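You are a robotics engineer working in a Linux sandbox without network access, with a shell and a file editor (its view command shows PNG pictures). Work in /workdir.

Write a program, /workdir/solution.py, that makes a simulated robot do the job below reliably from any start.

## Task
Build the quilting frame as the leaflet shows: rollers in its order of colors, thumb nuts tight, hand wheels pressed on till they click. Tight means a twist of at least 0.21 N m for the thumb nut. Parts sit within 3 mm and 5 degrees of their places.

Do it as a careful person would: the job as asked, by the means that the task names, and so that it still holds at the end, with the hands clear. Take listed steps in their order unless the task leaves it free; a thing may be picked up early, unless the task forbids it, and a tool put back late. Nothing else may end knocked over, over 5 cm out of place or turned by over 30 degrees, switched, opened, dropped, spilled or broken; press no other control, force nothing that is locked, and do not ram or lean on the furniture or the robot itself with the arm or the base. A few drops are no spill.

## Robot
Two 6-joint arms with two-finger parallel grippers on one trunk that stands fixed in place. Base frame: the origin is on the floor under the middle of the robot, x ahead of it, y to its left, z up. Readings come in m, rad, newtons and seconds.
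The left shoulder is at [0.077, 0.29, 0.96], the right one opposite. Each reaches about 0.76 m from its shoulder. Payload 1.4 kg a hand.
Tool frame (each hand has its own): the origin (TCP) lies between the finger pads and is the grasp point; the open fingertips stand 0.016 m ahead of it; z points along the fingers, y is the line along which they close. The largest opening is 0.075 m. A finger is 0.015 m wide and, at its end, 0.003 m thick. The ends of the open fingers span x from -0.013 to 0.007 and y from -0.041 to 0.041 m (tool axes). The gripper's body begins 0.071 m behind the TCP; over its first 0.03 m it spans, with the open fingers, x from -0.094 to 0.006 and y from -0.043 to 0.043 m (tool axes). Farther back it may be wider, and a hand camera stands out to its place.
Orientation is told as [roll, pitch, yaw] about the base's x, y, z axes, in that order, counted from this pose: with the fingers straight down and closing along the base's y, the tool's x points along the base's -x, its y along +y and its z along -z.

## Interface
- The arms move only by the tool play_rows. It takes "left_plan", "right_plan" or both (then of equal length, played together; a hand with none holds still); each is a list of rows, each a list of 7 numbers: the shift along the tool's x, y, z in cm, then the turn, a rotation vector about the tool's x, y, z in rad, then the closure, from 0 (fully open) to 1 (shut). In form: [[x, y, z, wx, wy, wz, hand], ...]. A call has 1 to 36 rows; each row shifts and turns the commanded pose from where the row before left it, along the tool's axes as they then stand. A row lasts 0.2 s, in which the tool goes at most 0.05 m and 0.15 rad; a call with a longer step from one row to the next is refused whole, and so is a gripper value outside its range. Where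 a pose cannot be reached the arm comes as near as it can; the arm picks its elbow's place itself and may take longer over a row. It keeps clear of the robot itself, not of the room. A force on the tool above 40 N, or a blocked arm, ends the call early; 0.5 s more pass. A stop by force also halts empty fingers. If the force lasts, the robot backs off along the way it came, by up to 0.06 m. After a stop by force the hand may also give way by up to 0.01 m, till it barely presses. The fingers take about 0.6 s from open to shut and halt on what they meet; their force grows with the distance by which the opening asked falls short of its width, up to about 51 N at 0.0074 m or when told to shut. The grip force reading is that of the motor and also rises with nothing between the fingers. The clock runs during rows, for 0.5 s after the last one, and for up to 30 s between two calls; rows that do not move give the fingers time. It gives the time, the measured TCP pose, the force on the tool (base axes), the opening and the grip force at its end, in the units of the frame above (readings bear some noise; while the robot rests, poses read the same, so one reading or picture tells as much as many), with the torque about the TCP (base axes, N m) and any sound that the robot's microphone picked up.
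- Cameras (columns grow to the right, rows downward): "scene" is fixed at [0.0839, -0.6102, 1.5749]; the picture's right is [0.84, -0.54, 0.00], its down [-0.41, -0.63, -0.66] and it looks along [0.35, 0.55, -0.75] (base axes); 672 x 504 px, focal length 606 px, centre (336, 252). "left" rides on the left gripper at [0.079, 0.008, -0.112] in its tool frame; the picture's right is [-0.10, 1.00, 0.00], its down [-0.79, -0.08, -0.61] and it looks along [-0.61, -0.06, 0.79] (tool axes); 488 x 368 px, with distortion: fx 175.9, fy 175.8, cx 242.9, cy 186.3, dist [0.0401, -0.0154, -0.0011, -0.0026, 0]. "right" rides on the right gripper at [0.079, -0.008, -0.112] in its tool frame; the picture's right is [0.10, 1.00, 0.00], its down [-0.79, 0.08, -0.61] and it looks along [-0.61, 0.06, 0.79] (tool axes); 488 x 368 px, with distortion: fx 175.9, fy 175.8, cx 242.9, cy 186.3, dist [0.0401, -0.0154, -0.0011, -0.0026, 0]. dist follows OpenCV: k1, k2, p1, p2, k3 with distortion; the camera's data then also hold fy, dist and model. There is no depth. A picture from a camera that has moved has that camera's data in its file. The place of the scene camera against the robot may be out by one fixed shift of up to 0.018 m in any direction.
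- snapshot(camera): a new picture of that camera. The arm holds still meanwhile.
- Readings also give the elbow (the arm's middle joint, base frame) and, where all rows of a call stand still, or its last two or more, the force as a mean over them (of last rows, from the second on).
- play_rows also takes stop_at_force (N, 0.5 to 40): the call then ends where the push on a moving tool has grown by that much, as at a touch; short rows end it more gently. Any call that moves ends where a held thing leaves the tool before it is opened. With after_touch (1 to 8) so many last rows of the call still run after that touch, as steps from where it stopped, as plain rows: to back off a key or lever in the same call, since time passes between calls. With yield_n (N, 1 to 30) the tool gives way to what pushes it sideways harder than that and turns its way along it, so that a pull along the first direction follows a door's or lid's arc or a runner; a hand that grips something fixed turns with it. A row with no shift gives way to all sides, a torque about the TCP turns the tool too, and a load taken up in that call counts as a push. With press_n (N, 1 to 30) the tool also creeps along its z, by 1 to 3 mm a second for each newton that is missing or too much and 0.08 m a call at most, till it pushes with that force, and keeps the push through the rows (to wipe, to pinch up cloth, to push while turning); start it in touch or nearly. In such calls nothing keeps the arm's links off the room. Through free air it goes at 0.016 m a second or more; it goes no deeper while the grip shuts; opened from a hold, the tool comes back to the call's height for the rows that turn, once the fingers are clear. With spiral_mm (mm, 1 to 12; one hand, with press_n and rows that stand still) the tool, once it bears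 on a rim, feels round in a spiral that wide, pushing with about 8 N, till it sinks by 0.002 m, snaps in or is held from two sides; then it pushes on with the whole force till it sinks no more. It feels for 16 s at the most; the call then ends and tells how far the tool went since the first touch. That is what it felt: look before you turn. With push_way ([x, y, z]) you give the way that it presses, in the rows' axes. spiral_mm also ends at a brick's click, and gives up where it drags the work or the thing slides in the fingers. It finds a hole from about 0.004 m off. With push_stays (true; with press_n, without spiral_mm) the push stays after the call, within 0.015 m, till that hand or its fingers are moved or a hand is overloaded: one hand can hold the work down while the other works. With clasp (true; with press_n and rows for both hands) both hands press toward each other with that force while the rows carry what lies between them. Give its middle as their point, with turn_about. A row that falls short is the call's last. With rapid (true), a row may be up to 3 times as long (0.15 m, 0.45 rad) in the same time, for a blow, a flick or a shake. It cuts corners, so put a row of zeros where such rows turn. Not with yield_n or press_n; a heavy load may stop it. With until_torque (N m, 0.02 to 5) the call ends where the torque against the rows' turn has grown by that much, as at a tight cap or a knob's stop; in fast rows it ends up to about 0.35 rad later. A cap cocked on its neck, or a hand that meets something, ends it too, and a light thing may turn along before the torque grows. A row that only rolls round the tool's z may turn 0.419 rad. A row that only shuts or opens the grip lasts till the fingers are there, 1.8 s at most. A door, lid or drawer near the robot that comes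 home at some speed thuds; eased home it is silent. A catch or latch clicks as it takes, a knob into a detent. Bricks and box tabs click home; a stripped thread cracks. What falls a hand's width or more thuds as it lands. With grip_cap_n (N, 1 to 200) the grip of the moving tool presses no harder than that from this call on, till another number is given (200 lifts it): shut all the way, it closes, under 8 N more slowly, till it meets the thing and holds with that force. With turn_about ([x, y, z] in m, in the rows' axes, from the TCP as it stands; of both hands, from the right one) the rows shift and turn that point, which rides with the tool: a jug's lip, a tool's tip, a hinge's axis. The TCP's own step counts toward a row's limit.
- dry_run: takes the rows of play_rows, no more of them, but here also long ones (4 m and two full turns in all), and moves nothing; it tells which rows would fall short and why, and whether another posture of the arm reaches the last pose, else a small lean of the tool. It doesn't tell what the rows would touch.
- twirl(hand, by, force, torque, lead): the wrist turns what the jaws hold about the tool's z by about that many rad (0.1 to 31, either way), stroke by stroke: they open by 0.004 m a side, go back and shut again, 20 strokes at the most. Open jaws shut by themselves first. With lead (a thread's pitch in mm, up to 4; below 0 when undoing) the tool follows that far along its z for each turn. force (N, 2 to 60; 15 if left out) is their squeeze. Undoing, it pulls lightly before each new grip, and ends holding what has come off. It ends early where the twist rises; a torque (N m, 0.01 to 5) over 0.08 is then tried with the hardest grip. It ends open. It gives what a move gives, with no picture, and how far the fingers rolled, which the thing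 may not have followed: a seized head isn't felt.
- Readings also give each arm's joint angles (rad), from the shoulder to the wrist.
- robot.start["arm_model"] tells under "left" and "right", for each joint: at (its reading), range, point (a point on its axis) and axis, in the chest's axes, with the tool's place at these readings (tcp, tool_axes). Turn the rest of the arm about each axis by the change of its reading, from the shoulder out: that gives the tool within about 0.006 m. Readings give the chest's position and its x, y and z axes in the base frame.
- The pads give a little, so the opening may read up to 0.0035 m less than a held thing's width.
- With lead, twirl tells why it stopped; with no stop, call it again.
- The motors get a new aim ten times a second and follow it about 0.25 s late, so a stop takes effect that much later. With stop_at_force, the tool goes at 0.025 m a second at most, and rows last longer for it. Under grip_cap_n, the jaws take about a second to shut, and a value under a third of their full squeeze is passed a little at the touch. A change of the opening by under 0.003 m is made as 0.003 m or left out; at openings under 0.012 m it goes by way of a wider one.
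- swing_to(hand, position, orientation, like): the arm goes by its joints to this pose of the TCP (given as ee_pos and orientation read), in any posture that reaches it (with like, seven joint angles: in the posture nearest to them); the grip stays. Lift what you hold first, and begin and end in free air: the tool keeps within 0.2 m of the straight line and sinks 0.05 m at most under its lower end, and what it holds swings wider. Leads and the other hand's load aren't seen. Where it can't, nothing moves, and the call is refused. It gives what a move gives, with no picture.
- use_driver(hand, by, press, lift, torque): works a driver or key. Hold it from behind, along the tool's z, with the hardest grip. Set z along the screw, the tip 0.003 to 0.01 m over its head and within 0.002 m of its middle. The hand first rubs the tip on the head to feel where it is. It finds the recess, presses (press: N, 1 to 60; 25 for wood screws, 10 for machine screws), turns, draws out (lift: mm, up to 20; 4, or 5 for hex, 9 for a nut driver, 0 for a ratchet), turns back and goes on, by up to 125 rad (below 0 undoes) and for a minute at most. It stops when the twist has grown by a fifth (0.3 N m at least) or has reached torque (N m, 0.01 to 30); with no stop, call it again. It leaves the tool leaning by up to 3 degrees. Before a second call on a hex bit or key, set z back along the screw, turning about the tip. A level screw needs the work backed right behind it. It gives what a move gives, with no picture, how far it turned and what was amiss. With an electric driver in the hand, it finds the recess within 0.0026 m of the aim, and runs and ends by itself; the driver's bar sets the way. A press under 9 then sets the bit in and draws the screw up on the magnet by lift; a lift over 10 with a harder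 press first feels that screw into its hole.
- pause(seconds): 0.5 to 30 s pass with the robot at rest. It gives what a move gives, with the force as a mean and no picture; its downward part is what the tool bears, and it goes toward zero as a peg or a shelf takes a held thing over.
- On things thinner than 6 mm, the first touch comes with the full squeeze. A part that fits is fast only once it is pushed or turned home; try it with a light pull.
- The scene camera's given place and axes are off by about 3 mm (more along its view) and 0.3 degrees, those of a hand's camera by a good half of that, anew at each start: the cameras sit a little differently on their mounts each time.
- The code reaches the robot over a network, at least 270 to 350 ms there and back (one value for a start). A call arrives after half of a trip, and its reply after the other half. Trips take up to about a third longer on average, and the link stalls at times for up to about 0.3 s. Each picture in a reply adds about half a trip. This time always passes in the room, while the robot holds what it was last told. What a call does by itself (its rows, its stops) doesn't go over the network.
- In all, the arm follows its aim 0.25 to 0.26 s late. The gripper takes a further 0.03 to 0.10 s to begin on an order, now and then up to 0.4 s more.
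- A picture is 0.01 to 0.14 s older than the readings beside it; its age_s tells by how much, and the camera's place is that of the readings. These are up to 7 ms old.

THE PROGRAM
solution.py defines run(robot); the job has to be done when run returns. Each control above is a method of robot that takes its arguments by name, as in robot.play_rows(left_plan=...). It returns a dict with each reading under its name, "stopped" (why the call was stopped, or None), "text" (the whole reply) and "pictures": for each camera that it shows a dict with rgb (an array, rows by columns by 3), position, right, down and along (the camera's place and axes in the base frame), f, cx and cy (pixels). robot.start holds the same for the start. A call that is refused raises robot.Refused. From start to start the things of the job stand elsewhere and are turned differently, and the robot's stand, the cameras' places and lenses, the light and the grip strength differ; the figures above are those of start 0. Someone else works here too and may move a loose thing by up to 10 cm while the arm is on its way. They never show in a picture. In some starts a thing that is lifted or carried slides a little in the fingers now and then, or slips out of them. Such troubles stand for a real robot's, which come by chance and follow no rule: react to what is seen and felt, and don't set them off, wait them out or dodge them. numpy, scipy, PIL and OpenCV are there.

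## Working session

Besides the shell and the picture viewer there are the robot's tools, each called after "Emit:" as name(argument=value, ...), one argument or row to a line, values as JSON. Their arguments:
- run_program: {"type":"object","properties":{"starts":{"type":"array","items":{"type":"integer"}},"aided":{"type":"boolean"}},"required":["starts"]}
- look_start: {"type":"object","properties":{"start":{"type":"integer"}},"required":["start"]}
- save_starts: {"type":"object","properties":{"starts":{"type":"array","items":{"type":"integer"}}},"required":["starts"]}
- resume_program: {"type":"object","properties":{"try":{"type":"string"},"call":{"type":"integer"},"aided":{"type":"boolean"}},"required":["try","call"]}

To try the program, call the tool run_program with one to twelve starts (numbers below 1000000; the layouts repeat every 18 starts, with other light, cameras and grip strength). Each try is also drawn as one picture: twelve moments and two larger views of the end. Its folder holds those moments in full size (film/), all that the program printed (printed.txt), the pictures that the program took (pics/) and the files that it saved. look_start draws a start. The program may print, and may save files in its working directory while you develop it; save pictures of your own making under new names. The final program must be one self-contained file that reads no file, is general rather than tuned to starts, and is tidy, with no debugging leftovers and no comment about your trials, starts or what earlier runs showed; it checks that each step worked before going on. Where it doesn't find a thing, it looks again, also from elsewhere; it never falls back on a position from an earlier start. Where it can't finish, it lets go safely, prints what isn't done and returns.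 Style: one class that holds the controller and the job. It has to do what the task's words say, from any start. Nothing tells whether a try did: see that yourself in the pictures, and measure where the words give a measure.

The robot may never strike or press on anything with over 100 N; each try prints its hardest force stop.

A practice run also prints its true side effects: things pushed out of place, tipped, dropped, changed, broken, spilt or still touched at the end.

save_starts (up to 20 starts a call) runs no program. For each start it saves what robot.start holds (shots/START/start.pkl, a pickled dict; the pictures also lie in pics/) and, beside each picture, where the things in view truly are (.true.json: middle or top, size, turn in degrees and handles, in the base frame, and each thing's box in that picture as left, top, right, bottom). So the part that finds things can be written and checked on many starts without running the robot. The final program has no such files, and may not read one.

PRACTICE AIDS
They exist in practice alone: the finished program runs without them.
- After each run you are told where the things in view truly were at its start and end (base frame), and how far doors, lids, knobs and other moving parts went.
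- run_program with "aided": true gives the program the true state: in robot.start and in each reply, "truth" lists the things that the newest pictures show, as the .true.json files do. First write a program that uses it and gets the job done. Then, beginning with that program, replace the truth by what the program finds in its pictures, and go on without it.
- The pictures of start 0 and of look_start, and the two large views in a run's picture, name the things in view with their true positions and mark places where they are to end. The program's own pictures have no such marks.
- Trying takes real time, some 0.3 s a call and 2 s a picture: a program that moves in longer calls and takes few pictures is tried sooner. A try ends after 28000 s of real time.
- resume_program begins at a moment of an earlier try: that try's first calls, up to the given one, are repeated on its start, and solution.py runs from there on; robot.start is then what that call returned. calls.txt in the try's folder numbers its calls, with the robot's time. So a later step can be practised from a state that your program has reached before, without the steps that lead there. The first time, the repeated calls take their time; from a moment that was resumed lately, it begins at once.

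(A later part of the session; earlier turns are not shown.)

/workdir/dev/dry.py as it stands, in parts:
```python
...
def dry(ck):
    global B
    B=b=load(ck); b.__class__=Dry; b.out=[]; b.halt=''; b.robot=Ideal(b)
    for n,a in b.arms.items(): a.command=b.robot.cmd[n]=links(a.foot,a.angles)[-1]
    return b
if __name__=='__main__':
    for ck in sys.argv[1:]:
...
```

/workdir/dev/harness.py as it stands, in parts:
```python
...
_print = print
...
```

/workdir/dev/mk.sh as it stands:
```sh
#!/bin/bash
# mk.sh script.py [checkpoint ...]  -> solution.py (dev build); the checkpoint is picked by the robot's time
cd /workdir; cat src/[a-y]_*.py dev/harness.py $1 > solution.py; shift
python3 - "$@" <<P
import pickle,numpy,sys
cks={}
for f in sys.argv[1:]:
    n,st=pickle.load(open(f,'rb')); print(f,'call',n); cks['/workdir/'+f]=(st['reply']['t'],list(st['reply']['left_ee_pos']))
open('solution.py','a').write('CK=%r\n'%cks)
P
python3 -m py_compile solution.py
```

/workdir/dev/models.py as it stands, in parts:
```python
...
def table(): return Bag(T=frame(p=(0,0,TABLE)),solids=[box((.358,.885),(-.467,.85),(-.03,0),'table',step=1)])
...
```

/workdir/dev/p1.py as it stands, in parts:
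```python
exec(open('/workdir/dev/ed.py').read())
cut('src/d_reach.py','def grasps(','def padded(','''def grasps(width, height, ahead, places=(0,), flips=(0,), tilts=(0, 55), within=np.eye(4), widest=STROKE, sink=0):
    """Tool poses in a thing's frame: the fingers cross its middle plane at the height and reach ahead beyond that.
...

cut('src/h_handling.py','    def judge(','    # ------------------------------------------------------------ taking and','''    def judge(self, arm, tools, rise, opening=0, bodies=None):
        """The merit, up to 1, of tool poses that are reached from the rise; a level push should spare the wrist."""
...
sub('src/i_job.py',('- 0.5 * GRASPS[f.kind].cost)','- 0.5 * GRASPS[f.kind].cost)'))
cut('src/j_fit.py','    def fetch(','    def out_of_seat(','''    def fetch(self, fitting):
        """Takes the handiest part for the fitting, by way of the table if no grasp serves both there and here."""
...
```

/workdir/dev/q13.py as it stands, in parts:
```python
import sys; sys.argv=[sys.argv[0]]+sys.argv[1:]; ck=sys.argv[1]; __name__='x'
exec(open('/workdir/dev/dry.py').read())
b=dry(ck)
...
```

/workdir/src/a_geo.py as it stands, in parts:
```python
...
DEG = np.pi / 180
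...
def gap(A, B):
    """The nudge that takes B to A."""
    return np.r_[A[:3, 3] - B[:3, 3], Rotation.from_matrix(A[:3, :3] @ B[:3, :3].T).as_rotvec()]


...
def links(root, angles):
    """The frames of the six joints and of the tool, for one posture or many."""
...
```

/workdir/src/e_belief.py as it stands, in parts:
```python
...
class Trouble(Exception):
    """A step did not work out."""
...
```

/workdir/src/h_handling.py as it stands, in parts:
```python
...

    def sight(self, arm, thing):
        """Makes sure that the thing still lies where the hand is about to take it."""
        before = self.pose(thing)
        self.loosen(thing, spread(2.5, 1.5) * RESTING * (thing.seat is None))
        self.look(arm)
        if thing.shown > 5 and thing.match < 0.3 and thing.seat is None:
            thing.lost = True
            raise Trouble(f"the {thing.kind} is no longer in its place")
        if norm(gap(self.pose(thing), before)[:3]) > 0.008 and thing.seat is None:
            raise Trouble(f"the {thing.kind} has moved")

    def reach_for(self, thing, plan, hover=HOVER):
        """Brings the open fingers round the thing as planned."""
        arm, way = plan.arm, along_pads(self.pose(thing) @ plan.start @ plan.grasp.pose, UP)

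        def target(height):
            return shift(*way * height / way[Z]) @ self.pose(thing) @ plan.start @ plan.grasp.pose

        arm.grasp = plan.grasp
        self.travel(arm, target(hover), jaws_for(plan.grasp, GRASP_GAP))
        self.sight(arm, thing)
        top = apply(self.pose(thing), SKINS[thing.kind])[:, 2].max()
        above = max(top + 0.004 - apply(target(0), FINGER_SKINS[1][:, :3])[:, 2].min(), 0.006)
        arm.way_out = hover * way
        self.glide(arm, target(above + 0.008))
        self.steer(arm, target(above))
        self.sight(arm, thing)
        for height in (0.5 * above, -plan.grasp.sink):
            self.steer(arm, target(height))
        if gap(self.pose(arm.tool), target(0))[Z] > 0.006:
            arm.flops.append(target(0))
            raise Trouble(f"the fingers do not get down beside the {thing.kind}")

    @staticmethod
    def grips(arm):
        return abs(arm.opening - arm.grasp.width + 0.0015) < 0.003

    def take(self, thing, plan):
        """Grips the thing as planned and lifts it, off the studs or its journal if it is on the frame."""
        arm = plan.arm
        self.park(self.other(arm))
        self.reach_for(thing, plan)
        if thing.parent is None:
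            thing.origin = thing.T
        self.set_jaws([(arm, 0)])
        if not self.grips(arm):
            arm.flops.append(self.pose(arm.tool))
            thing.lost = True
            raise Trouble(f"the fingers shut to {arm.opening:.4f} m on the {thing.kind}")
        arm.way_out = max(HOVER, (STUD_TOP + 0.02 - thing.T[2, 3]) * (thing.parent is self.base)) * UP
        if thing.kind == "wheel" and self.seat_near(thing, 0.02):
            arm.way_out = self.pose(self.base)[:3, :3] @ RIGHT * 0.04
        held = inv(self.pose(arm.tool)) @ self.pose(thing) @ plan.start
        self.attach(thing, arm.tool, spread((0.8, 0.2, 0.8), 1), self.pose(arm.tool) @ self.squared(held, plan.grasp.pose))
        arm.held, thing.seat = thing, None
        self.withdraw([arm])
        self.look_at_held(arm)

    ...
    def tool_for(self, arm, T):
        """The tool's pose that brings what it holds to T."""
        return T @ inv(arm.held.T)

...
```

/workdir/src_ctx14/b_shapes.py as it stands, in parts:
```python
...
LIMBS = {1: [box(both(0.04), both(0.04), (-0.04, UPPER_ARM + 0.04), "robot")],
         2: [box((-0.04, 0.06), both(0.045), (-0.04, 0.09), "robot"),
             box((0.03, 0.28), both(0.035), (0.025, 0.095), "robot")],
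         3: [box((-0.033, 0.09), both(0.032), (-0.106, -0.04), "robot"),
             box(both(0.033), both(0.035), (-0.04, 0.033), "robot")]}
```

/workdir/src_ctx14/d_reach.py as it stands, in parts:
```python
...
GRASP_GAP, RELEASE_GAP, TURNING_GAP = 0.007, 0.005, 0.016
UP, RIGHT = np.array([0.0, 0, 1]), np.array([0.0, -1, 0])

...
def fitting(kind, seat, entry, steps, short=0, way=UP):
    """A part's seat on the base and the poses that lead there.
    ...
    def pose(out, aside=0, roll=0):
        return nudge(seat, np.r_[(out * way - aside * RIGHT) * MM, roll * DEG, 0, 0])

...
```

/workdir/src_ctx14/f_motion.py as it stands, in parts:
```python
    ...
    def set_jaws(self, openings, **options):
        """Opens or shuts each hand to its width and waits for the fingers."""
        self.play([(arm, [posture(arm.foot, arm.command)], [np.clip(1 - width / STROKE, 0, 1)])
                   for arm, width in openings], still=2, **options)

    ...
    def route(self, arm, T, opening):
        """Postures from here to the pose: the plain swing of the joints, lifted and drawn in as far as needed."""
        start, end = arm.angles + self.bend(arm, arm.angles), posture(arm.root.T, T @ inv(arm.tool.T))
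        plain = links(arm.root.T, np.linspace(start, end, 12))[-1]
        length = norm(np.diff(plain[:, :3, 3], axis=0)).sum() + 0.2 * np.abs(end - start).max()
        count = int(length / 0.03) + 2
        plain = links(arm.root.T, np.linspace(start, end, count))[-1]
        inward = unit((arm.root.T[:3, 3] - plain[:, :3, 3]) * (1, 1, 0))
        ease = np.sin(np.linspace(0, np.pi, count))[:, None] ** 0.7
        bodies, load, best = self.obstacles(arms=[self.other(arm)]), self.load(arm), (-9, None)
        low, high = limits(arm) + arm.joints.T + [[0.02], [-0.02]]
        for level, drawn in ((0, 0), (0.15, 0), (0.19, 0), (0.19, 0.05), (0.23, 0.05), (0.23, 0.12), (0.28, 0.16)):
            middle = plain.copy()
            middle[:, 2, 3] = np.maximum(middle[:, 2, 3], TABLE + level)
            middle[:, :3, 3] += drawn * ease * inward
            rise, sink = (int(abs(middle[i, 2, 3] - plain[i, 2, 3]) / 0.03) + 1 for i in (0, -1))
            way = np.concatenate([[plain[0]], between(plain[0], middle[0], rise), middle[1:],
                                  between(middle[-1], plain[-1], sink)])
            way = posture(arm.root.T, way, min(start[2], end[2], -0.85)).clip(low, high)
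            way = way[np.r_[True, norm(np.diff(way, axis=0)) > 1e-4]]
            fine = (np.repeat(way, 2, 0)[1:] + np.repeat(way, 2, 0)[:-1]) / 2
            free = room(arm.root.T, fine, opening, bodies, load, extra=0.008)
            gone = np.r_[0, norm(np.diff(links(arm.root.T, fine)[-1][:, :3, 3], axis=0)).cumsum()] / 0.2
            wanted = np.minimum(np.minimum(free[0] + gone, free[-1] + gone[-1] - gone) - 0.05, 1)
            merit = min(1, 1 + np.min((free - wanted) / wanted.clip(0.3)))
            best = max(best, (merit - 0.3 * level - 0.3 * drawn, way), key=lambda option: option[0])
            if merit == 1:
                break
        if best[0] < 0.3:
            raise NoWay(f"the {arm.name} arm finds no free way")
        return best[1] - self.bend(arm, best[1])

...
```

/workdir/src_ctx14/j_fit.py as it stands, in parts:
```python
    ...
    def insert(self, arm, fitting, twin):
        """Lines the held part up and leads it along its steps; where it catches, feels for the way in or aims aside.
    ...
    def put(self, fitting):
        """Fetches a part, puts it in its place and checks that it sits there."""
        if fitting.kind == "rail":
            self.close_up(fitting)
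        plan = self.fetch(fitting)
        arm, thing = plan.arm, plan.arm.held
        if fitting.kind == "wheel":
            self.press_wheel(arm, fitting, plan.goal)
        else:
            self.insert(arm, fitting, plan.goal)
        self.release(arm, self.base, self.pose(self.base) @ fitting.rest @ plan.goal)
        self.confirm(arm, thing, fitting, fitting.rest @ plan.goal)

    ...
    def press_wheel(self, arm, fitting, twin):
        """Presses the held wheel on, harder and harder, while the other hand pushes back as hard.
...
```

```bash
cd /workdir; cat > dev/q51.py <<'E'
exec(open('/workdir/dev/dry.py').read().split("if __name__")[0])
b = dry('v/l11.pkl'); _room = room
def room(root, angles, opening, bodies, load=np.zeros((0, 4)), extra=0):
    r = _room(root, angles, opening, bodies, load, extra)
    if sys._getframe(1).f_code.co_name == 'route':
        i = r.argmin(); per = [_room(root, angles[i:i+1], opening, [bd], load, extra)[0] for bd in bodies]
        _print(len(r), i, r[[0, i, -1]].round(2), 'body', int(np.argmin(per)) - len(bodies), links(root, angles[i])[-1][:3, 3], angles[i] / DEG)
    return r
f = [f for st in b.stages for f in st if not f.done][0]
try: b.put(f)
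except Trouble as e: _print(e)
_print(LIMBS.keys(), b.table.fence[0].corners)
E
python3 dev/q51.py | cut -c1-200; grep -n "LIMBS\|^TRUNK\|^PALM\|^LENS" -A2 src/b_shapes.py
```

```text
33 0 [1.21 1.21 1.21] body -27 [ 0.363 -0.528  0.893] [ -41.874   -0.724   52.638 -104.958   10.716    8.581]
55 46 [1.21 0.09 0.58] body -6 [ 0.591 -0.015  0.878] [-33.252  53.882 -32.146 -65.615  10.66    9.28 ]
59 46 [1.21 0.09 0.58] body -6 [ 0.591 -0.015  0.89 ] [-33.252  53.439 -34.018 -63.301  10.66    9.28 ]
63 46 [1.21 0.09 0.58] body -6 [ 0.591 -0.015  0.93 ] [-33.252  53.133 -42.553 -54.461  10.66    9.28 ]
63 49 [ 1.21 -0.24  0.58] body -6 [ 0.593 -0.006  0.93 ] [-32.59   49.747 -35.365 -60.099  11.437   9.906]
65 52 [ 1.21 -0.32  0.58] body -6 [ 0.609 -0.004  0.965] [-31.796  53.336 -48.701 -52.207  12.121  10.436]
65 49 [ 1.21 -0.5   0.58] body -6 [0.568 0.009 0.97 ] [-32.73   40.872 -29.023 -57.546  11.537  10.005]
73 57 [ 1.21 -0.75  0.58] body -6 [0.596 0.007 1.006] [-31.577  48.349 -48.701 -47.831  12.382  10.645]
the left arm finds no free way
dict_keys([1, 2, 3]) [[-0.4    0.44  -0.5  ]
 [-0.4    0.44   0.32 ]
 [-0.4    1.    -0.5  ]
 [-0.4    1.     0.32 ]
 [ 0.363  0.44  -0.5  ]
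 [ 0.363  0.44   0.32 ]
 [ 0.363  1.    -0.5  ]
 [ 0.363  1.     0.32 ]]
165:PALM = [box((-0.094, 0.006), both(0.043), (-0.088, -0.071), "robot"),
166-        rod(-0.2, -0.088, 0.03, "robot", shift(-0.044, 0, 0))]
167:LENS = [box(both(0.013), both(0.013, 0), (-0.026, 0), "robot", shift(0.079, 0, -0.112) @ turn(Y, -38 * DEG)),
168-        box((-0.02, 0.085), both(0.008), (-0.13, -0.117), "robot")]
169:TRUNK = [box((-0.2, 0.12), both(0.17), (0, 0.92), "robot")]
170:LIMBS = {1: [box(both(0.04), both(0.04), (-0.04, UPPER_ARM + 0.04), "robot")],
171-         2: [box((-0.04, 0.06), both(0.045), (-0.04, 0.09), "robot"),
172-             box((0.03, 0.28), both(0.035), (0.025, 0.095), "robot")],
```

```bash
cd /workdir; cat > /tmp/e.py <<'E'
import sys; sys.path.insert(0,'dev'); from ed import *
sub('src/f_motion.py', ("""        for level, drawn in ((0, 0), (0.15, 0), (0.19, 0), (0.19, 0.05), (0.23, 0.05), (0.23, 0.12), (0.28, 0.16)):
""", """        for level, drawn, aside in DETOURS:
"""),
("""            middle[:, :3, 3] += drawn * ease * inward
""", """            middle[:, :3, 3] += ease * (drawn * inward + aside * np.cross(inward, UP))
"""),
("merit - 0.3 * level - 0.3 * drawn, way)", "merit - 0.3 * (level + drawn + abs(aside)), way)"),
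("the plain swing of the joints, lifted and drawn in as far as needed", "the plain swing of the joints, or the first detour that is free"))
sub('src/d_reach.py', ("""UP, RIGHT = ""","""# The ways past obstacles: the hand's least height, how far it is drawn in, and how far it is led aside.
DETOURS = [(0, 0, 0), (0.15, 0, 0), (0.19, 0, 0), (0.19, 0.05, 0), (0.23, 0.05, 0), (0.23, 0.12, 0), (0.28, 0.16, 0),
           (0.19, 0, 0.07), (0.19, 0, -0.07)]
UP, RIGHT = """))
sub('src/h_handling.py', ("""        if gap(self.pose(arm.tool), target(0))[Z] > 0.006:
            arm.flops.append(target(0))
""", """        if gap(self.pose(arm.tool), target(0))[Z] > 0.006:
"""),
("""        self.reach_for(thing, plan)
        if thing.parent is None:
            thing.origin = thing.T
        self.set_jaws([(arm, 0)])
        if not self.grips(arm):
            arm.flops.append(self.pose(arm.tool))
            thing.lost = True
            raise Trouble(f"the fingers shut to {arm.opening:.4f} m on the {thing.kind}")
""", """        with self.trying(arm, self.pose(thing) @ plan.start @ plan.grasp.pose):
            self.reach_for(thing, plan)
            self.set_jaws([(arm, 0)])
            if not self.grips(arm):
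                thing.lost = True
                raise Trouble(f"the fingers shut to {arm.opening:.4f} m on the {thing.kind}")
        if thing.parent is None:
            thing.origin = thing.T
"""),
("""    def sight(self, arm, thing):
""", """    @staticmethod
    @contextmanager
    def trying(arm, tool):
        \"\"\"Notes the tool's pose among the arm's failed ones if a mishap comes of going there.\"\"\"
        arm.flops.append(tool)
        yield
        arm.flops.pop()

    def sight(self, arm, thing):
"""))
sub('src/j_fit.py', ("""        if fitting.kind == "wheel":
            self.press_wheel(arm, fitting, plan.goal)
        else:
            self.insert(arm, fitting, plan.goal)
""", """        with self.trying(arm, self.tool_for(arm, self.pose(self.base) @ fitting.goal @ plan.goal)):
            (self.press_wheel if fitting.kind == "wheel" else self.insert)(arm, fitting, plan.goal)
"""))
E
python3 /tmp/e.py; python3 dev/q51.py | cut -c1-200 | tail -12; python3 dev/dry.py runs/x83/ck_survey.pkl | cut -c1-400
```

```text
73 57 [ 1.21 -0.75  0.58] body -6 [0.596 0.007 1.006] [-31.577  48.349 -48.701 -47.831  12.382  10.645]
63 39 [ 1.21 -2.02  0.58] body -6 [0.572 0.041 0.93 ] [-28.347  43.09  -26.852 -56.418   4.727   2.821]
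63 54 [1.21 0.53 0.58] body -6 [ 0.63  -0.008  0.926] [-31.246  58.51  -48.701 -58.62   12.561  10.777]
33 0 [0.57 0.57 1.21] body -6 [ 0.641 -0.015  0.838] [-31.236  65.877 -42.935 -71.725  12.59   10.745]
dict_keys([1, 2, 3]) [[-0.4    0.44  -0.5  ]
 [-0.4    0.44   0.32 ]
 [-0.4    1.    -0.5  ]
 [-0.4    1.     0.32 ]
 [ 0.363  0.44  -0.5  ]
 [ 0.363  0.44   0.32 ]
 [ 0.363  1.    -0.5  ]
 [ 0.363  1.     0.32 ]]
runs/x83/ck_survey.pkl calls 480 t 1402 cpu 50
   ch:r0.78/0 ch:r0.79/0 
   SL(0.55,-0.02,-3 m0.97) or:r0.98/0 wh:r0.97/14 bl:r0.98/10 
   SL(0.55,-0.02,-3 m0.26) ra:r0.85/0 ra:r0.85/0 wa:r0.89/55 wa:r0.84/55 wa:l1.00/50 wa:r0.57/40 
   SL(0.55,-0.02,-3 m1.99) nu:r1.00/10 r220/5 nu:r1.00/0 r230/0 
   SL(0.55,-0.02,-3 m2.00) nu:r1.00/0 r220/0 nu:r1.00/20 r230/0 Pr26/55 
   SL(0.52,-0.06,18 m0.34) wh:r0.67/35 back+ wh:r0.64/45 back+ wh:r0.61/50 back+ [The quilting frame is built.]
```

```bash
cd /workdir; dev/mk.sh dev/x0.py; cat dev/x0.py; tail -3 solution.py
```

```text
def script(b): b.build()
    finally: pickle.dump(b.robot.rec, open('rec.pkl', 'wb'))
def script(b): b.build()
CK={}
```

Emit:
run_program(
  starts=[87,88,93,94,96,101,102,108,91,97,98,99],
  aided=true,
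)

```text
start 87: the program ran to its end; ended at 3104 s after 1262 calls; force stops 0; side effects: none; picture: runs/032_start87/film.png
truly, at the start (base frame, m): frame base middle [0.559, -0.008, 0.792], turned -88.0 degrees; side cheek middle [0.546, -0.185, 0.767], turned -97.0 degrees; cap rail middle [0.536, -0.314, 0.747], turned -86.0 degrees; side cheek middle [0.527, -0.262, 0.767], turned -89.0 degrees; cap rail middle [0.56, -0.358, 0.747], turned -90.0 degrees; orange roller middle [0.563, 0.167, 0.76], turned -90.0 degrees; white roller middle [0.563, 0.271, 0.76], turned -90.0 degrees; blue roller middle [0.563, 0.219, 0.76], turned -90.0 degrees; washer middle [0.479, 0.406, 0.756], turned 37.0 degrees; washer middle [0.522, 0.439, 0.756], turned 37.0 degrees; washer middle [0.565, 0.472, 0.756], turned 37.0 degrees; washer middle [0.608, 0.505, 0.756], turned 37.0 degrees; hand wheel middle [0.428, 0.328, 0.749], turned -10.0 degrees; hand wheel middle [0.546, 0.336, 0.749], turned -1.0 degrees; hand wheel middle [0.657, 0.337, 0.749], turned 22.0 degrees; thumb nut middle [0.456, -0.43, 0.748], turned -1.0 degrees
truly, at the end (base frame, m): frame base middle [0.56, -0.006, 0.792], turned -88.0 degrees; side cheek middle [0.557, 0.093, 0.785], turned -88.0 degrees; cap rail middle [0.557, 0.095, 0.82], turned -88.0 degrees; side cheek middle [0.563, -0.106, 0.785], turned -88.0 degrees; cap rail middle [0.562, -0.107, 0.82], turned -88.0 degrees; orange roller middle [0.503, -0.014, 0.806], turned 2.0 degrees; white roller middle [0.561, -0.013, 0.806], turned -178.0 degrees; blue roller middle [0.618, -0.011, 0.806], turned 1.0 degrees; washer middle [0.463, 0.091, 0.828], turned 5.0 degrees; washer middle [0.47, -0.109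, 0.828], turned -39.0 degrees; hand wheel middle [0.507, -0.128, 0.806], turned -178.0 degrees; hand wheel middle [0.621, -0.125, 0.806], turned 2.0 degrees; hand wheel middle [0.564, -0.126, 0.806], turned -178.0 degrees; thumb nut middle [0.47, -0.109, 0.837], turned 56.0 degrees; thumb nut middle [0.656, -0.104, 0.837], turned 28.0 degrees; thumb nut middle [0.464, 0.091, 0.837], turned 56.0 degrees
The rail catches on its way in.
The rail catches on its way in.
The washer catches on its way in.
The washer catches on its way in.
The washer catches on its way in.
The nut catches on its way in.
The wheel catches on its way in.
The wheel catches on its way in.
The quilting frame is built.

start 88: the program ran to its end; ended at 4429 s after 1733 calls; force stops 15, the hardest at 58 N; side effects: none; picture: runs/032_start88/film.png
truly, at the start (base frame, m): frame base middle [0.556, -0.01, 0.792], turned -91.0 degrees; side cheek middle [0.543, -0.182, 0.767], turned -88.0 degrees; cap rail middle [0.555, -0.309, 0.747], turned -92.0 degrees; side cheek middle [0.566, -0.244, 0.767], turned -81.0 degrees; cap rail middle [0.55, -0.359, 0.747], turned -88.0 degrees; orange roller middle [0.572, 0.174, 0.76], turned -92.0 degrees; white roller middle [0.576, 0.278, 0.76], turned -92.0 degrees; blue roller middle [0.574, 0.226, 0.76], turned -92.0 degrees; washer middle [0.445, 0.455, 0.756], turned -12.0 degrees; washer middle [0.497, 0.444, 0.756], turned -12.0 degrees; washer middle [0.55, 0.432, 0.756], turned -12.0 degrees; washer middle [0.603, 0.421, 0.756], turned -12.0 degrees; hand wheel middle [0.416, 0.324, 0.749], turned -2.0 degrees; hand wheel middle [0.556, 0.35, 0.749], turned -28.0 degrees; hand wheel middle [0.65, 0.357, 0.749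], turned -32.0 degrees; thumb nut middle [0.44, -0.421, 0.748], turned -17.0 degrees
truly, at the end (base frame, m): frame base middle [0.559, 0.013, 0.792], turned -92.0 degrees; side cheek middle [0.561, 0.114, 0.785], turned -92.0 degrees; cap rail middle [0.561, 0.111, 0.823], turned -92.0 degrees; side cheek middle [0.556, -0.088, 0.785], turned -92.0 degrees; cap rail middle [0.557, -0.087, 0.82], turned -92.0 degrees; orange roller middle [0.501, 0.007, 0.806], turned -1.0 degrees; white roller middle [0.558, 0.008, 0.806], turned 179.0 degrees; blue roller middle [0.616, 0.003, 0.806], turned -1.0 degrees; washer middle [0.469, 0.115, 0.833], turned 175.0 degrees; hand wheel middle [0.416, 0.324, 0.749], turned -2.0 degrees; hand wheel middle [0.613, -0.111, 0.806], turned 179.0 degrees; hand wheel middle [0.452, -0.175, 0.749], turned -97.0 degrees; thumb nut middle [0.463, -0.084, 0.837], turned 12.0 degrees; thumb nut middle [0.649, -0.09, 0.837], turned 30.0 degrees; thumb nut middle [0.655, 0.11, 0.838], turned 28.0 degrees; thumb nut middle [0.469, 0.116, 0.842], turned 85.0 degrees
Mishap: an arm did not get through: stopped in row 7 (right hand): the held thing left the tool; the commanded pose is now the measured one.
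The cheek catches on its way in.
Mishap: the rail is no longer in its place.
The washer catches on its way in.
Mishap: a nut does not go down its thread.
The wheel catches on its way in.
Mishap: the wheel does not click.
Mishap: the wheel does not click.
Mishap: the wheel does not click.
Mishap: the wheel does not click.
The wheel catches on its way in.
Mishap: the wheel does not click.
Mishap: the wheel does not click.
The wheel catches on its way in.
Mishap: the wheel does not click.
Giving up: the wheel does not click.
Not done: wheel, wheel.

start 93: the program ran to its end; ended at 2794 s after 1158 calls; force stops 0; side effects: none; picture: runs/032_start93/film.png
truly, at the start (base frame, m): frame base middle [0.549, 0.003, 0.792], turned -91.0 degrees; side cheek middle [0.494, -0.178, 0.767], turned -97.0 degrees; cap rail middle [0.554, -0.317, 0.747], turned -89.0 degrees; side cheek middle [0.513, -0.233, 0.767], turned -94.0 degrees; cap rail middle [0.571, -0.368, 0.747], turned -86.0 degrees; orange roller middle [0.587, 0.177, 0.76], turned -92.0 degrees; white roller middle [0.591, 0.281, 0.76], turned -92.0 degrees; blue roller middle [0.589, 0.229, 0.76], turned -92.0 degrees; washer middle [0.444, 0.427, 0.756], turned 11.0 degrees; washer middle [0.497, 0.437, 0.756], turned 11.0 degrees; washer middle [0.55, 0.448, 0.756], turned 11.0 degrees; washer middle [0.603, 0.459, 0.756], turned 11.0 degrees; hand wheel middle [0.425, 0.254, 0.749], turned 28.0 degrees; hand wheel middle [0.493, 0.347, 0.749], turned 21.0 degrees; hand wheel middle [0.665, 0.365, 0.749], turned 20.0 degrees; thumb nut middle [0.399, -0.421, 0.748], turned 13.0 degrees
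truly, at the end (base frame, m): frame base middle [0.55, 0.005, 0.792], turned -91.0 degrees; side cheek middle [0.553, 0.104, 0.785], turned -91.0 degrees; cap rail middle [0.553, 0.104, 0.82], turned -91.0 degrees; side cheek middle [0.549, -0.095, 0.785], turned -91.0 degrees; cap rail middle [0.549, -0.096, 0.82], turned -91.0 degrees; orange roller middle [0.493, -0.001, 0.806], turned -1.0 degrees; white roller middle [0.551, -0.002, 0.806], turned 179.0 degrees; blue roller middle [0.609, -0.003, 0.806], turned -1.0 degrees; washer middle [0.456, -0.093, 0.828], turned -40.0 degrees; washer middle [0.642, -0.097, 0.828], turned -44.0 degrees; washer middle [0.459, 0.106, 0.828], turned -40.0 degrees; hand wheel middle [0.607, -0.116, 0.806], turned -1.0 degrees; hand wheel middle [0.491, -0.115, 0.806], turned -1.0 degrees; hand wheel middle [0.549, -0.115, 0.806], turned -1.0 degrees; thumb nut middle [0.456, -0.093, 0.837], turned 59.0 degrees; thumb nut middle [0.642, -0.096, 0.837], turned 46.0 degrees
The quilting frame is built.

start 94: the program ran to its end; ended at 3320 s after 1344 calls; force stops 0; side effects: none; picture: runs/032_start94/film.png
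truly, at the start (base frame, m): frame base middle [0.537, -0.014, 0.792], turned -97.0 degrees; side cheek middle [0.56, -0.19, 0.767], turned -90.0 degrees; cap rail middle [0.514, -0.3, 0.747], turned -99.0 degrees; side cheek middle [0.519, -0.236, 0.767], turned -90.0 degrees; cap rail middle [0.547, -0.361, 0.747], turned -86.0 degrees; orange roller middle [0.563, 0.167, 0.76], turned -90.0 degrees; white roller middle [0.563, 0.271, 0.76], turned -90.0 degrees; blue roller middle [0.563, 0.219, 0.76], turned -90.0 degrees; washer middle [0.485, 0.463, 0.756], turned -15.0 degrees; washer middle [0.537, 0.448, 0.756], turned -15.0 degrees; washer middle [0.589, 0.434, 0.756], turned -15.0 degrees; washer middle [0.641, 0.42, 0.756], turned -15.0 degrees; hand wheel middle [0.418, 0.356, 0.749], turned 4.0 degrees; hand wheel middle [0.524, 0.345, 0.749], turned 2.0 degrees; hand wheel middle [0.654, 0.346, 0.749], turned -7.0 degrees; thumb nut middle [0.441, -0.421, 0.748], turned 8.0 degrees
truly, at the end (base frame, m): frame base middle [0.538, -0.016, 0.792], turned -98.0 degrees; side cheek middle [0.552, 0.081, 0.785], turned -98.0 degrees; cap rail middle [0.552, 0.082, 0.82], turned -98.0 degrees; side cheek middle [0.524, -0.116, 0.785], turned -98.0 degrees; cap rail middle [0.524, -0.116, 0.82], turned -98.0 degrees; orange roller middle [0.48, -0.015, 0.806], turned -8.0 degrees; white roller middle [0.537, -0.023, 0.806], turned 172.0 degrees; blue roller middle [0.594, -0.032, 0.806], turned -8.0 degrees; washer middle [0.615, -0.129, 0.828], turned -111.0 degrees; washer middle [0.433, -0.102, 0.828], turned -37.0 degrees; washer middle [0.461, 0.096, 0.828], turned -45.0 degrees; washer middle [0.644, 0.068, 0.828], turned -42.0 degrees;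 hand wheel middle [0.52, -0.136, 0.806], turned 171.0 degrees; hand wheel middle [0.577, -0.144, 0.806], turned -5.0 degrees; hand wheel middle [0.464, -0.127, 0.806], turned 172.0 degrees; thumb nut middle [0.616, -0.129, 0.837], turned 23.0 degrees
The washer catches on its way in.
The washer catches on its way in.
The nut catches on its way in.
The nut catches on its way in.
The nut catches on its way in.
Mishap: the nut is no longer in its place.
The wheel catches on its way in.
The quilting frame is built.

start 96: the program ran to its end; ended at 3218 s after 1318 calls; force stops 3, the hardest at 54 N; side effects: none; picture: runs/032_start96/film.png
truly, at the start (base frame, m): frame base middle [0.539, -0.027, 0.792], turned -95.0 degrees; side cheek middle [0.51, -0.189, 0.767], turned -89.0 degrees; cap rail middle [0.573, -0.314, 0.747], turned -90.0 degrees; side cheek middle [0.509, -0.252, 0.767], turned -82.0 degrees; cap rail middle [0.576, -0.355, 0.747], turned -91.0 degrees; orange roller middle [0.573, 0.173, 0.76], turned -92.0 degrees; white roller middle [0.577, 0.277, 0.76], turned -92.0 degrees; blue roller middle [0.575, 0.225, 0.76], turned -92.0 degrees; washer middle [0.446, 0.404, 0.756], turned 12.0 degrees; washer middle [0.498, 0.416, 0.756], turned 12.0 degrees; washer middle [0.551, 0.428, 0.756], turned 12.0 degrees; washer middle [0.604, 0.439, 0.756], turned 12.0 degrees; hand wheel middle [0.465, 0.34, 0.749], turned -3.0 degrees; hand wheel middle [0.545, 0.336, 0.749], turned -3.0 degrees; hand wheel middle [0.759, 0.214, 0.749], turned 10.0 degrees; thumb nut middle [0.42, -0.359, 0.748], turned 23.0 degrees
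truly, at the end (base frame, m): frame base middle [0.539, -0.024, 0.792], turned -95.0 degrees; side cheek middle [0.53, -0.123, 0.785], turned -95.0 degrees; cap rail middle [0.548, 0.077, 0.82], turned -95.0 degrees; side cheek middle [0.548, 0.077, 0.785], turned -95.0 degrees; cap rail middle [0.53, -0.124, 0.82], turned -95.0 degrees; orange roller middle [0.481, -0.024, 0.806], turned -5.0 degrees; white roller middle [0.538, -0.029, 0.806], turned 175.0 degrees; blue roller middle [0.596, -0.035, 0.806], turned -5.0 degrees; washer middle [0.438, -0.115, 0.828], turned -40.0 degrees; washer middle [0.64, 0.067, 0.828], turned -33.0 degrees; washer middle [0.456, 0.083, 0.828], turned -42.0 degrees; hand wheel middle [0.528, -0.143, 0.806], turned -5.0 degrees; hand wheel middle [0.585, -0.148, 0.806], turned -5.0 degrees; hand wheel middle [0.471, -0.137, 0.806], turned -5.0 degrees; thumb nut middle [0.437, -0.115, 0.837], turned 33.0 degrees; thumb nut middle [0.456, 0.084, 0.837], turned 3.0 degrees
The rail catches on its way in.
Mishap: the frame is no longer in its place.
The wheel catches on its way in.
The quilting frame is built.

start 101: the program ran to its end; ended at 2881 s after 1123 calls; force stops 15, the hardest at 56 N; side effects: none; picture: runs/032_start101/film.png
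truly, at the start (base frame, m): frame base middle [0.379, -0.393, 0.792], turned -138.0 degrees; side cheek middle [0.269, -0.525, 0.767], turned -136.0 degrees; cap rail middle [0.157, -0.585, 0.747], turned -132.0 degrees; side cheek middle [0.197, -0.536, 0.767], turned -143.0 degrees; cap rail middle [0.088, -0.604, 0.747], turned -135.0 degrees; orange roller middle [0.504, -0.259, 0.76], turned -137.0 degrees; white roller middle [0.58, -0.187, 0.76], turned -137.0 degrees; blue roller middle [0.542, -0.223, 0.76], turned -137.0 degrees; washer middle [0.606, 0.021, 0.756], turned -42.0 degrees; washer middle [0.646, -0.015, 0.756], turned -42.0 degrees; washer middle [0.686, -0.052, 0.756], turned -42.0 degrees; washer middle [0.726, -0.088, 0.756], turned -42.0 degrees; hand wheel middle [0.572, -0.079, 0.749], turned -73.0 degrees; hand wheel middle [0.751, -0.231, 0.749], turned -11.0 degrees; hand wheel middle [0.706, -0.29, 0.749], turned -73.0 degrees; thumb nut middle [0.024, -0.612, 0.748], turned -22.0 degrees
truly, at the end (base frame, m): frame base middle [0.359, -0.386, 0.792], turned -116.0 degrees; side cheek middle [0.404, -0.296, 0.785], turned -116.0 degrees; cap rail middle [0.314, -0.476, 0.82], turned -116.0 degrees; side cheek middle [0.314, -0.476, 0.785], turned -116.0 degrees; cap rail middle [0.404, -0.296, 0.82], turned -116.0 degrees; orange roller middle [0.304, -0.366, 0.806], turned -27.0 degrees; white roller middle [0.356, -0.393, 0.806], turned -27.0 degrees; blue roller middle [0.408, -0.417, 0.806], turned -26.0 degrees; washer middle [0.319, -0.255, 0.828], turned -59.0 degrees; washer middle [0.486, -0.338, 0.828], turned -44.0 degrees; hand wheel middle [0.264, -0.523, 0.749], turned -129.0 degrees; hand wheel middle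 [0.358, -0.519, 0.806], turned 154.0 degrees; hand wheel middle [0.224, -0.564, 0.749], turned -117.0 degrees; thumb nut middle [0.399, -0.517, 0.837], turned 40.0 degrees; thumb nut middle [0.319, -0.256, 0.837], turned 54.0 degrees; thumb nut middle [0.486, -0.337, 0.837], turned 12.0 degrees
Mishap: an arm did not get through: stopped in row 5 (right hand): the held thing left the tool; the commanded pose is now the measured one.
The washer catches on its way in.
The nut catches on its way in.
The nut catches on its way in.
The wheel catches on its way in.
Mishap: the wheel does not click.
The wheel catches on its way in.
Mishap: the wheel does not click.
The wheel catches on its way in.
Mishap: the wheel does not click.
Mishap: an arm did not get through: stopped in row 27 (right hand): the held thing left the tool; the commanded pose is now the measured one.
The wheel catches on its way in.
Mishap: the wheel lies where no hand can take it.
Mishap: the wheel lies where no hand can take it.
Mishap: the wheel lies where no hand can take it.
Mishap: the wheel lies where no hand can take it.
Mishap: the wheel lies where no hand can take it.
Mishap: the wheel lies where no hand can take it.
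Mishap: the wheel lies where no hand can take it.
Giving up: the wheel lies where no hand can take it.
Not done: wheel, wheel.

start 102: the program ran to its end; ended at 2932 s after 1204 calls; force stops 0; side effects: none; picture: runs/032_start102/film.png
truly, at the start (base frame, m): frame base middle [0.56, 0.002, 0.792], turned -89.0 degrees; side cheek middle [0.501, -0.181, 0.767], turned -82.0 degrees; cap rail middle [0.569, -0.305, 0.747], turned -88.0 degrees; side cheek middle [0.533, -0.244, 0.767], turned -94.0 degrees; cap rail middle [0.606, -0.349, 0.747], turned -91.0 degrees; orange roller middle [0.55, 0.175, 0.76], turned -93.0 degrees; white roller middle [0.555, 0.279, 0.76], turned -93.0 degrees; blue roller middle [0.552, 0.227, 0.76], turned -93.0 degrees; washer middle [0.439, 0.413, 0.756], turned 25.0 degrees; washer middle [0.488, 0.436, 0.756], turned 25.0 degrees; washer middle [0.537, 0.458, 0.756], turned 25.0 degrees; washer middle [0.586, 0.481, 0.756], turned 25.0 degrees; hand wheel middle [0.467, 0.347, 0.749], turned -1.0 degrees; hand wheel middle [0.55, 0.346, 0.749], turned -21.0 degrees; hand wheel middle [0.657, 0.352, 0.749], turned 8.0 degrees; thumb nut middle [0.448, -0.363, 0.748], turned -36.0 degrees
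truly, at the end (base frame, m): frame base middle [0.563, 0.004, 0.792], turned -90.0 degrees; side cheek middle [0.564, -0.095, 0.785], turned -90.0 degrees; cap rail middle [0.561, 0.104, 0.82], turned -89.0 degrees; side cheek middle [0.562, 0.105, 0.785], turned -90.0 degrees; cap rail middle [0.562, -0.096, 0.82], turned -90.0 degrees; orange roller middle [0.506, -0.003, 0.806], turned 1.0 degrees; white roller middle [0.564, -0.002, 0.806], turned 0.0 degrees; blue roller middle [0.621, -0.001, 0.806], turned 1.0 degrees; washer middle [0.469, 0.103, 0.828], turned -7.0 degrees; washer middle [0.656, -0.095, 0.828], turned -24.0 degrees; washer middle [0.47, -0.096, 0.828], turned -18.0 degrees; hand wheel middle [0.507, -0.117, 0.806], turned -179.0 degrees; hand wheel middle [0.622, -0.115, 0.806], turned -179.0 degrees; hand wheel middle [0.565, -0.116, 0.806], turned -180.0 degrees; thumb nut middle [0.47, -0.097, 0.837], turned 6.0 degrees; thumb nut middle [0.656, -0.096, 0.837], turned 33.0 degrees
The washer catches on its way in.
Mishap: the nut is no longer in its place.
The wheel catches on its way in.
The quilting frame is built.

start 108: the program ran to its end; ended at 2923 s after 1192 calls; force stops 0; side effects: none; picture: runs/032_start108/film.png
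truly, at the start (base frame, m): frame base middle [0.548, -0.017, 0.792], turned -86.0 degrees; side cheek middle [0.537, -0.19, 0.767], turned -87.0 degrees; cap rail middle [0.533, -0.309, 0.747], turned -87.0 degrees; side cheek middle [0.545, -0.259, 0.767], turned -86.0 degrees; cap rail middle [0.507, -0.365, 0.747], turned -95.0 degrees; orange roller middle [0.551, 0.154, 0.76], turned -89.0 degrees; white roller middle [0.551, 0.258, 0.76], turned -89.0 degrees; blue roller middle [0.551, 0.206, 0.76], turned -89.0 degrees; washer middle [0.492, 0.433, 0.756], turned -6.0 degrees; washer middle [0.546, 0.427, 0.756], turned -6.0 degrees; washer middle [0.6, 0.421, 0.756], turned -6.0 degrees; washer middle [0.653, 0.415, 0.756], turned -6.0 degrees; hand wheel middle [0.418, 0.333, 0.749], turned 0.0 degrees; hand wheel middle [0.572, 0.337, 0.749], turned 7.0 degrees; hand wheel middle [0.691, 0.352, 0.749], turned 23.0 degrees; thumb nut middle [0.481, -0.429, 0.748], turned -30.0 degrees
truly, at the end (base frame, m): frame base middle [0.55, -0.018, 0.792], turned -86.0 degrees; side cheek middle [0.541, 0.082, 0.785], turned -85.0 degrees; cap rail middle [0.557, -0.118, 0.82], turned -86.0 degrees; side cheek middle [0.558, -0.117, 0.785], turned -86.0 degrees; cap rail middle [0.541, 0.082, 0.82], turned -86.0 degrees; orange roller middle [0.492, -0.029, 0.806], turned 5.0 degrees; white roller middle [0.55, -0.024, 0.806], turned 5.0 degrees; blue roller middle [0.608, -0.02, 0.806], turned 5.0 degrees; washer middle [0.465, -0.126, 0.828], turned -70.0 degrees; washer middle [0.449, 0.074, 0.828], turned -37.0 degrees; hand wheel middle [0.502, -0.142, 0.806], turned -175.0 degrees; hand wheel middle [0.618, -0.133, 0.806], turned -175.0 degrees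; hand wheel middle [0.56, -0.137, 0.806], turned 5.0 degrees; thumb nut middle [0.635, 0.088, 0.837], turned 17.0 degrees; thumb nut middle [0.465, -0.125, 0.837], turned 35.0 degrees; thumb nut middle [0.65, -0.111, 0.837], turned 10.0 degrees
Mishap: the nut is no longer in its place.
The quilting frame is built.

start 91: the program ran to its end; ended at 3983 s after 1630 calls; force stops 14, the hardest at 52 N; side effects: none; picture: runs/032_start91/film.png
truly, at the start (base frame, m): frame base middle [0.542, -0.01, 0.792], turned -93.0 degrees; side cheek middle [0.496, -0.189, 0.767], turned -89.0 degrees; cap rail middle [0.538, -0.312, 0.747], turned -87.0 degrees; side cheek middle [0.56, -0.253, 0.767], turned -86.0 degrees; cap rail middle [0.593, -0.366, 0.747], turned -86.0 degrees; orange roller middle [0.563, 0.167, 0.76], turned -90.0 degrees; white roller middle [0.563, 0.271, 0.76], turned -90.0 degrees; blue roller middle [0.563, 0.219, 0.76], turned -90.0 degrees; washer middle [0.431, 0.463, 0.756], turned -6.0 degrees; washer middle [0.484, 0.457, 0.756], turned -6.0 degrees; washer middle [0.538, 0.451, 0.756], turned -6.0 degrees; washer middle [0.592, 0.445, 0.756], turned -6.0 degrees; hand wheel middle [0.467, 0.345, 0.749], turned -3.0 degrees; hand wheel middle [0.552, 0.38, 0.749], turned 14.0 degrees; hand wheel middle [0.705, 0.339, 0.749], turned 6.0 degrees; thumb nut middle [0.428, -0.396, 0.748], turned -2.0 degrees
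truly, at the end (base frame, m): frame base middle [0.553, -0.002, 0.792], turned -90.0 degrees; side cheek middle [0.554, 0.099, 0.785], turned -90.0 degrees; cap rail middle [0.552, -0.102, 0.82], turned -90.0 degrees; side cheek middle [0.553, -0.102, 0.785], turned -90.0 degrees; cap rail middle [0.551, 0.098, 0.82], turned -89.0 degrees; orange roller middle [0.496, -0.009, 0.806], turned 0.0 degrees; white roller middle [0.554, -0.008, 0.806], turned 180.0 degrees; blue roller middle [0.611, -0.007, 0.806], turned 0.0 degrees; washer middle [0.46, 0.098, 0.828], turned -144.0 degrees; hand wheel middle [0.553, -0.122, 0.806], turned 180.0 degrees; hand wheel middle [0.557, -0.178, 0.749], turned -58.0 degrees; hand wheel middle [0.611, -0.121, 0.806], turned -180.0 degrees; thumb nut middle [0.459, 0.098, 0.837], turned 39.0 degrees; thumb nut middle [0.645, 0.099, 0.837], turned 38.0 degrees; thumb nut middle [0.647, -0.101, 0.837], turned 27.0 degrees; thumb nut middle [0.461, -0.102, 0.837], turned 11.0 degrees
Mishap: an arm did not get through: stopped in row 4 (right hand): the held thing left the tool; the commanded pose is now the measured one.
The wheel catches on its way in.
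Mishap: the wheel does not click.
Mishap: the wheel does not click.
Mishap: the wheel does not click.
Mishap: the wheel does not click.
The wheel catches on its way in.
Mishap: the wheel does not click.
The wheel catches on its way in.
The wheel catches on its way in.
Mishap: the wheel does not click.
The wheel catches on its way in.
The wheel catches on its way in.
The wheel catches on its way in.
Mishap: the wheel lies where no hand can take it.
Mishap: the wheel lies where no hand can take it.
Mishap: the wheel lies where no hand can take it.
Mishap: the wheel lies where no hand can take it.
Mishap: the wheel lies where no hand can take it.
Mishap: the wheel lies where no hand can take it.
Mishap: the wheel lies where no hand can take it.
Giving up: the wheel lies where no hand can take it.
Not done: wheel.

start 97: the program ran to its end; ended at 2780 s after 1112 calls; force stops 7, the hardest at 56 N; side effects: qf rail1 is still touched; qf wheel1 is still touched; picture: runs/032_start97/film.png
truly, at the start (base frame, m): frame base middle [0.556, -0.021, 0.792], turned -89.0 degrees; side cheek middle [0.504, -0.186, 0.767], turned -94.0 degrees; cap rail middle [0.561, -0.311, 0.747], turned -91.0 degrees; side cheek middle [0.497, -0.243, 0.767], turned -83.0 degrees; cap rail middle [0.518, -0.351, 0.747], turned -90.0 degrees; orange roller middle [0.55, 0.153, 0.76], turned -94.0 degrees; white roller middle [0.557, 0.256, 0.76], turned -94.0 degrees; blue roller middle [0.553, 0.205, 0.76], turned -94.0 degrees; washer middle [0.525, 0.401, 0.756], turned 4.0 degrees; washer middle [0.579, 0.405, 0.756], turned 4.0 degrees; washer middle [0.633, 0.409, 0.756], turned 4.0 degrees; washer middle [0.687, 0.413, 0.756], turned 4.0 degrees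; hand wheel middle [0.398, 0.314, 0.749], turned -6.0 degrees; hand wheel middle [0.494, 0.326, 0.749], turned -2.0 degrees; hand wheel middle [0.628, 0.323, 0.749], turned 10.0 degrees; thumb nut middle [0.448, -0.427, 0.748], turned 5.0 degrees
truly, at the end (base frame, m): frame base middle [0.558, -0.019, 0.792], turned -88.0 degrees; side cheek middle [0.556, 0.082, 0.785], turned -88.0 degrees; cap rail middle [0.554, 0.081, 0.82], turned -87.0 degrees; side cheek middle [0.562, -0.118, 0.785], turned -88.0 degrees; cap rail middle [0.561, -0.119, 0.82], turned -88.0 degrees; orange roller middle [0.501, -0.028, 0.806], turned 2.0 degrees; white roller middle [0.559, -0.025, 0.806], turned -178.0 degrees; blue roller middle [0.617, -0.023, 0.806], turned 1.0 degrees; washer middle [0.654, -0.116, 0.828], turned -36.0 degrees; washer middle [0.469, -0.122, 0.828], turned -4.0 degrees; washer middle [0.462, 0.077, 0.828], turned -23.0 degrees; washer middle [0.647, 0.085, 0.828], turned -13.0 degrees; hand wheel middle [0.398, 0.314, 0.749], turned -6.0 degrees; hand wheel middle [0.575, -0.124, 0.836], turned -93.0 degrees; hand wheel middle [0.62, -0.137, 0.806], turned 4.0 degrees; thumb nut middle [0.648, 0.084, 0.837], turned 51.0 degrees
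The nut catches on its way in.
The wheel catches on its way in.
Mishap: the frame is no longer in its place.
Mishap: an arm did not get through: stopped in row 26 (right hand): the force on the tool passed its limit at 47 N (the readings are from after the stop); the commanded pose is now the measured one.
Mishap: an arm did not get through: stopped in row 5 (right hand): the force on the tool passed its limit at 56 N (the readings are from after the stop); the commanded pose is now the measured one.
Mishap: an arm did not get through: stopped in row 5 (right hand): the force on the tool passed its limit at 52 N (the readings are from after the stop); the commanded pose is now the measured one.
Mishap: an arm did not get through: stopped in row 5 (right hand): the force on the tool passed its limit at 41 N (the readings are from after the stop); the commanded pose is now the measured one.
Mishap: an arm did not get through: stopped in row 5 (right hand): the force on the tool passed its limit at 54 N (the readings are from after the stop); the commanded pose is now the measured one.
Mishap: an arm did not get through: stopped in row 5 (right hand): the force on the tool passed its limit at 48 N (the readings are from after the stop); the commanded pose is now the measured one.
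Giving up: an arm did not get through: stopped in row 5 (right hand): the force on the tool passed its limit at 48 N (the readings are from after the stop); the commanded pose is now the measured one.
Giving up: an arm did not get through: stopped in row 6 (right hand): the force on the tool passed its limit at 49 N (the readings are from after the stop); the commanded pose is now the measured one.
Not done: wheel, wheel.

start 98: the program ran to its end; ended at 3003 s after 1238 calls; force stops 0; side effects: none; picture: runs/032_start98/film.png
truly, at the start (base frame, m): frame base middle [0.543, -0.009, 0.792], turned -93.0 degrees; side cheek middle [0.525, -0.183, 0.767], turned -94.0 degrees; cap rail middle [0.484, -0.308, 0.747], turned -90.0 degrees; side cheek middle [0.541, -0.242, 0.767], turned -96.0 degrees; cap rail middle [0.56, -0.348, 0.747], turned -89.0 degrees; orange roller middle [0.537, 0.171, 0.76], turned -95.0 degrees; white roller middle [0.547, 0.275, 0.76], turned -95.0 degrees; blue roller middle [0.542, 0.223, 0.76], turned -95.0 degrees; washer middle [0.426, 0.413, 0.756], turned 19.0 degrees; washer middle [0.477, 0.431, 0.756], turned 19.0 degrees; washer middle [0.529, 0.448, 0.756], turned 19.0 degrees; washer middle [0.58, 0.465, 0.756], turned 19.0 degrees; hand wheel middle [0.498, 0.348, 0.749], turned 6.0 degrees; hand wheel middle [0.555, 0.341, 0.749], turned 0.0 degrees; hand wheel middle [0.701, 0.353, 0.749], turned -19.0 degrees; thumb nut middle [0.473, -0.394, 0.748], turned -12.0 degrees
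truly, at the end (base frame, m): frame base middle [0.545, -0.01, 0.792], turned -93.0 degrees; side cheek middle [0.539, -0.109, 0.785], turned -94.0 degrees; cap rail middle [0.55, 0.09, 0.82], turned -93.0 degrees; side cheek middle [0.552, 0.091, 0.785], turned -94.0 degrees; cap rail middle [0.538, -0.109, 0.82], turned -94.0 degrees; orange roller middle [0.487, -0.013, 0.806], turned -3.0 degrees; white roller middle [0.545, -0.016, 0.806], turned 177.0 degrees; blue roller middle [0.603, -0.019, 0.806], turned -3.0 degrees; washer middle [0.458, 0.095, 0.828], turned -13.0 degrees; washer middle [0.643, 0.085, 0.828], turned -35.0 degrees; washer middle [0.631, -0.115, 0.828], turned -37.0 degrees; washer middle [0.446, -0.103, 0.828], turned -37.0 degrees; hand wheel middle [0.538, -0.129, 0.806], turned 176.0 degrees; hand wheel middle [0.596, -0.132, 0.806], turned 171.0 degrees; hand wheel middle [0.481, -0.126, 0.806], turned 177.0 degrees; thumb nut middle [0.458, 0.096, 0.837], turned 5.0 degrees
Mishap: the cheek is no longer in its place.
The rail catches on its way in.
Mishap: the frame is no longer in its place.
The nut catches on its way in.
The wheel catches on its way in.
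The wheel catches on its way in.
The wheel catches on its way in.
The quilting frame is built.

start 99: the program ran to its end; ended at 3205 s after 1285 calls; force stops 0; side effects: none; picture: runs/032_start99/film.png
truly, at the start (base frame, m): frame base middle [0.543, -0.015, 0.792], turned -91.0 degrees; side cheek middle [0.553, -0.203, 0.767], turned -93.0 degrees; cap rail middle [0.553, -0.307, 0.747], turned -89.0 degrees; side cheek middle [0.485, -0.251, 0.767], turned -91.0 degrees; cap rail middle [0.659, -0.36, 0.747], turned -83.0 degrees; orange roller middle [0.593, 0.179, 0.76], turned -90.0 degrees; white roller middle [0.593, 0.283, 0.76], turned -90.0 degrees; blue roller middle [0.593, 0.231, 0.76], turned -90.0 degrees; washer middle [0.436, 0.425, 0.756], turned -1.0 degrees; washer middle [0.49, 0.425, 0.756], turned -1.0 degrees; washer middle [0.544, 0.424, 0.756], turned -1.0 degrees; washer middle [0.598, 0.423, 0.756], turned -1.0 degrees; hand wheel middle [0.441, 0.323, 0.749], turned 8.0 degrees; hand wheel middle [0.545, 0.348, 0.749], turned 8.0 degrees; hand wheel middle [0.635, 0.339, 0.749], turned 3.0 degrees; thumb nut middle [0.413, -0.402, 0.748], turned -12.0 degrees
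truly, at the end (base frame, m): frame base middle [0.544, -0.014, 0.792], turned -91.0 degrees; side cheek middle [0.547, 0.087, 0.785], turned -91.0 degrees; cap rail middle [0.545, 0.085, 0.82], turned -91.0 degrees; side cheek middle [0.542, -0.114, 0.785], turned -91.0 degrees; cap rail middle [0.541, -0.115, 0.82], turned -91.0 degrees; orange roller middle [0.487, -0.019, 0.806], turned -1.0 degrees; white roller middle [0.545, -0.021, 0.806], turned -1.0 degrees; blue roller middle [0.602, -0.022, 0.806], turned -2.0 degrees; washer middle [0.454, 0.088, 0.828], turned -32.0 degrees; washer middle [0.634, -0.117, 0.828], turned -51.0 degrees; washer middle [0.45, -0.112, 0.828], turned -32.0 degrees; hand wheel middle [0.484, -0.133, 0.806], turned 179.0 degrees; hand wheel middle [0.542, -0.134, 0.806], turned -1.0 degrees; hand wheel middle [0.599, -0.136, 0.806], turned -2.0 degrees; thumb nut middle [0.449, -0.112, 0.837], turned 40.0 degrees; thumb nut middle [0.635, -0.116, 0.837], turned -15.0 degrees
The rail catches on its way in.
The rail catches on its way in.
The rail catches on its way in.
The rail catches on its way in.
Mishap: the rail is no longer in its place.
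The washer catches on its way in.
The nut catches on its way in.
The nut catches on its way in.
The nut catches on its way in.
The wheel catches on its way in.
The wheel catches on its way in.
The wheel catches on its way in.
The quilting frame is built.
```

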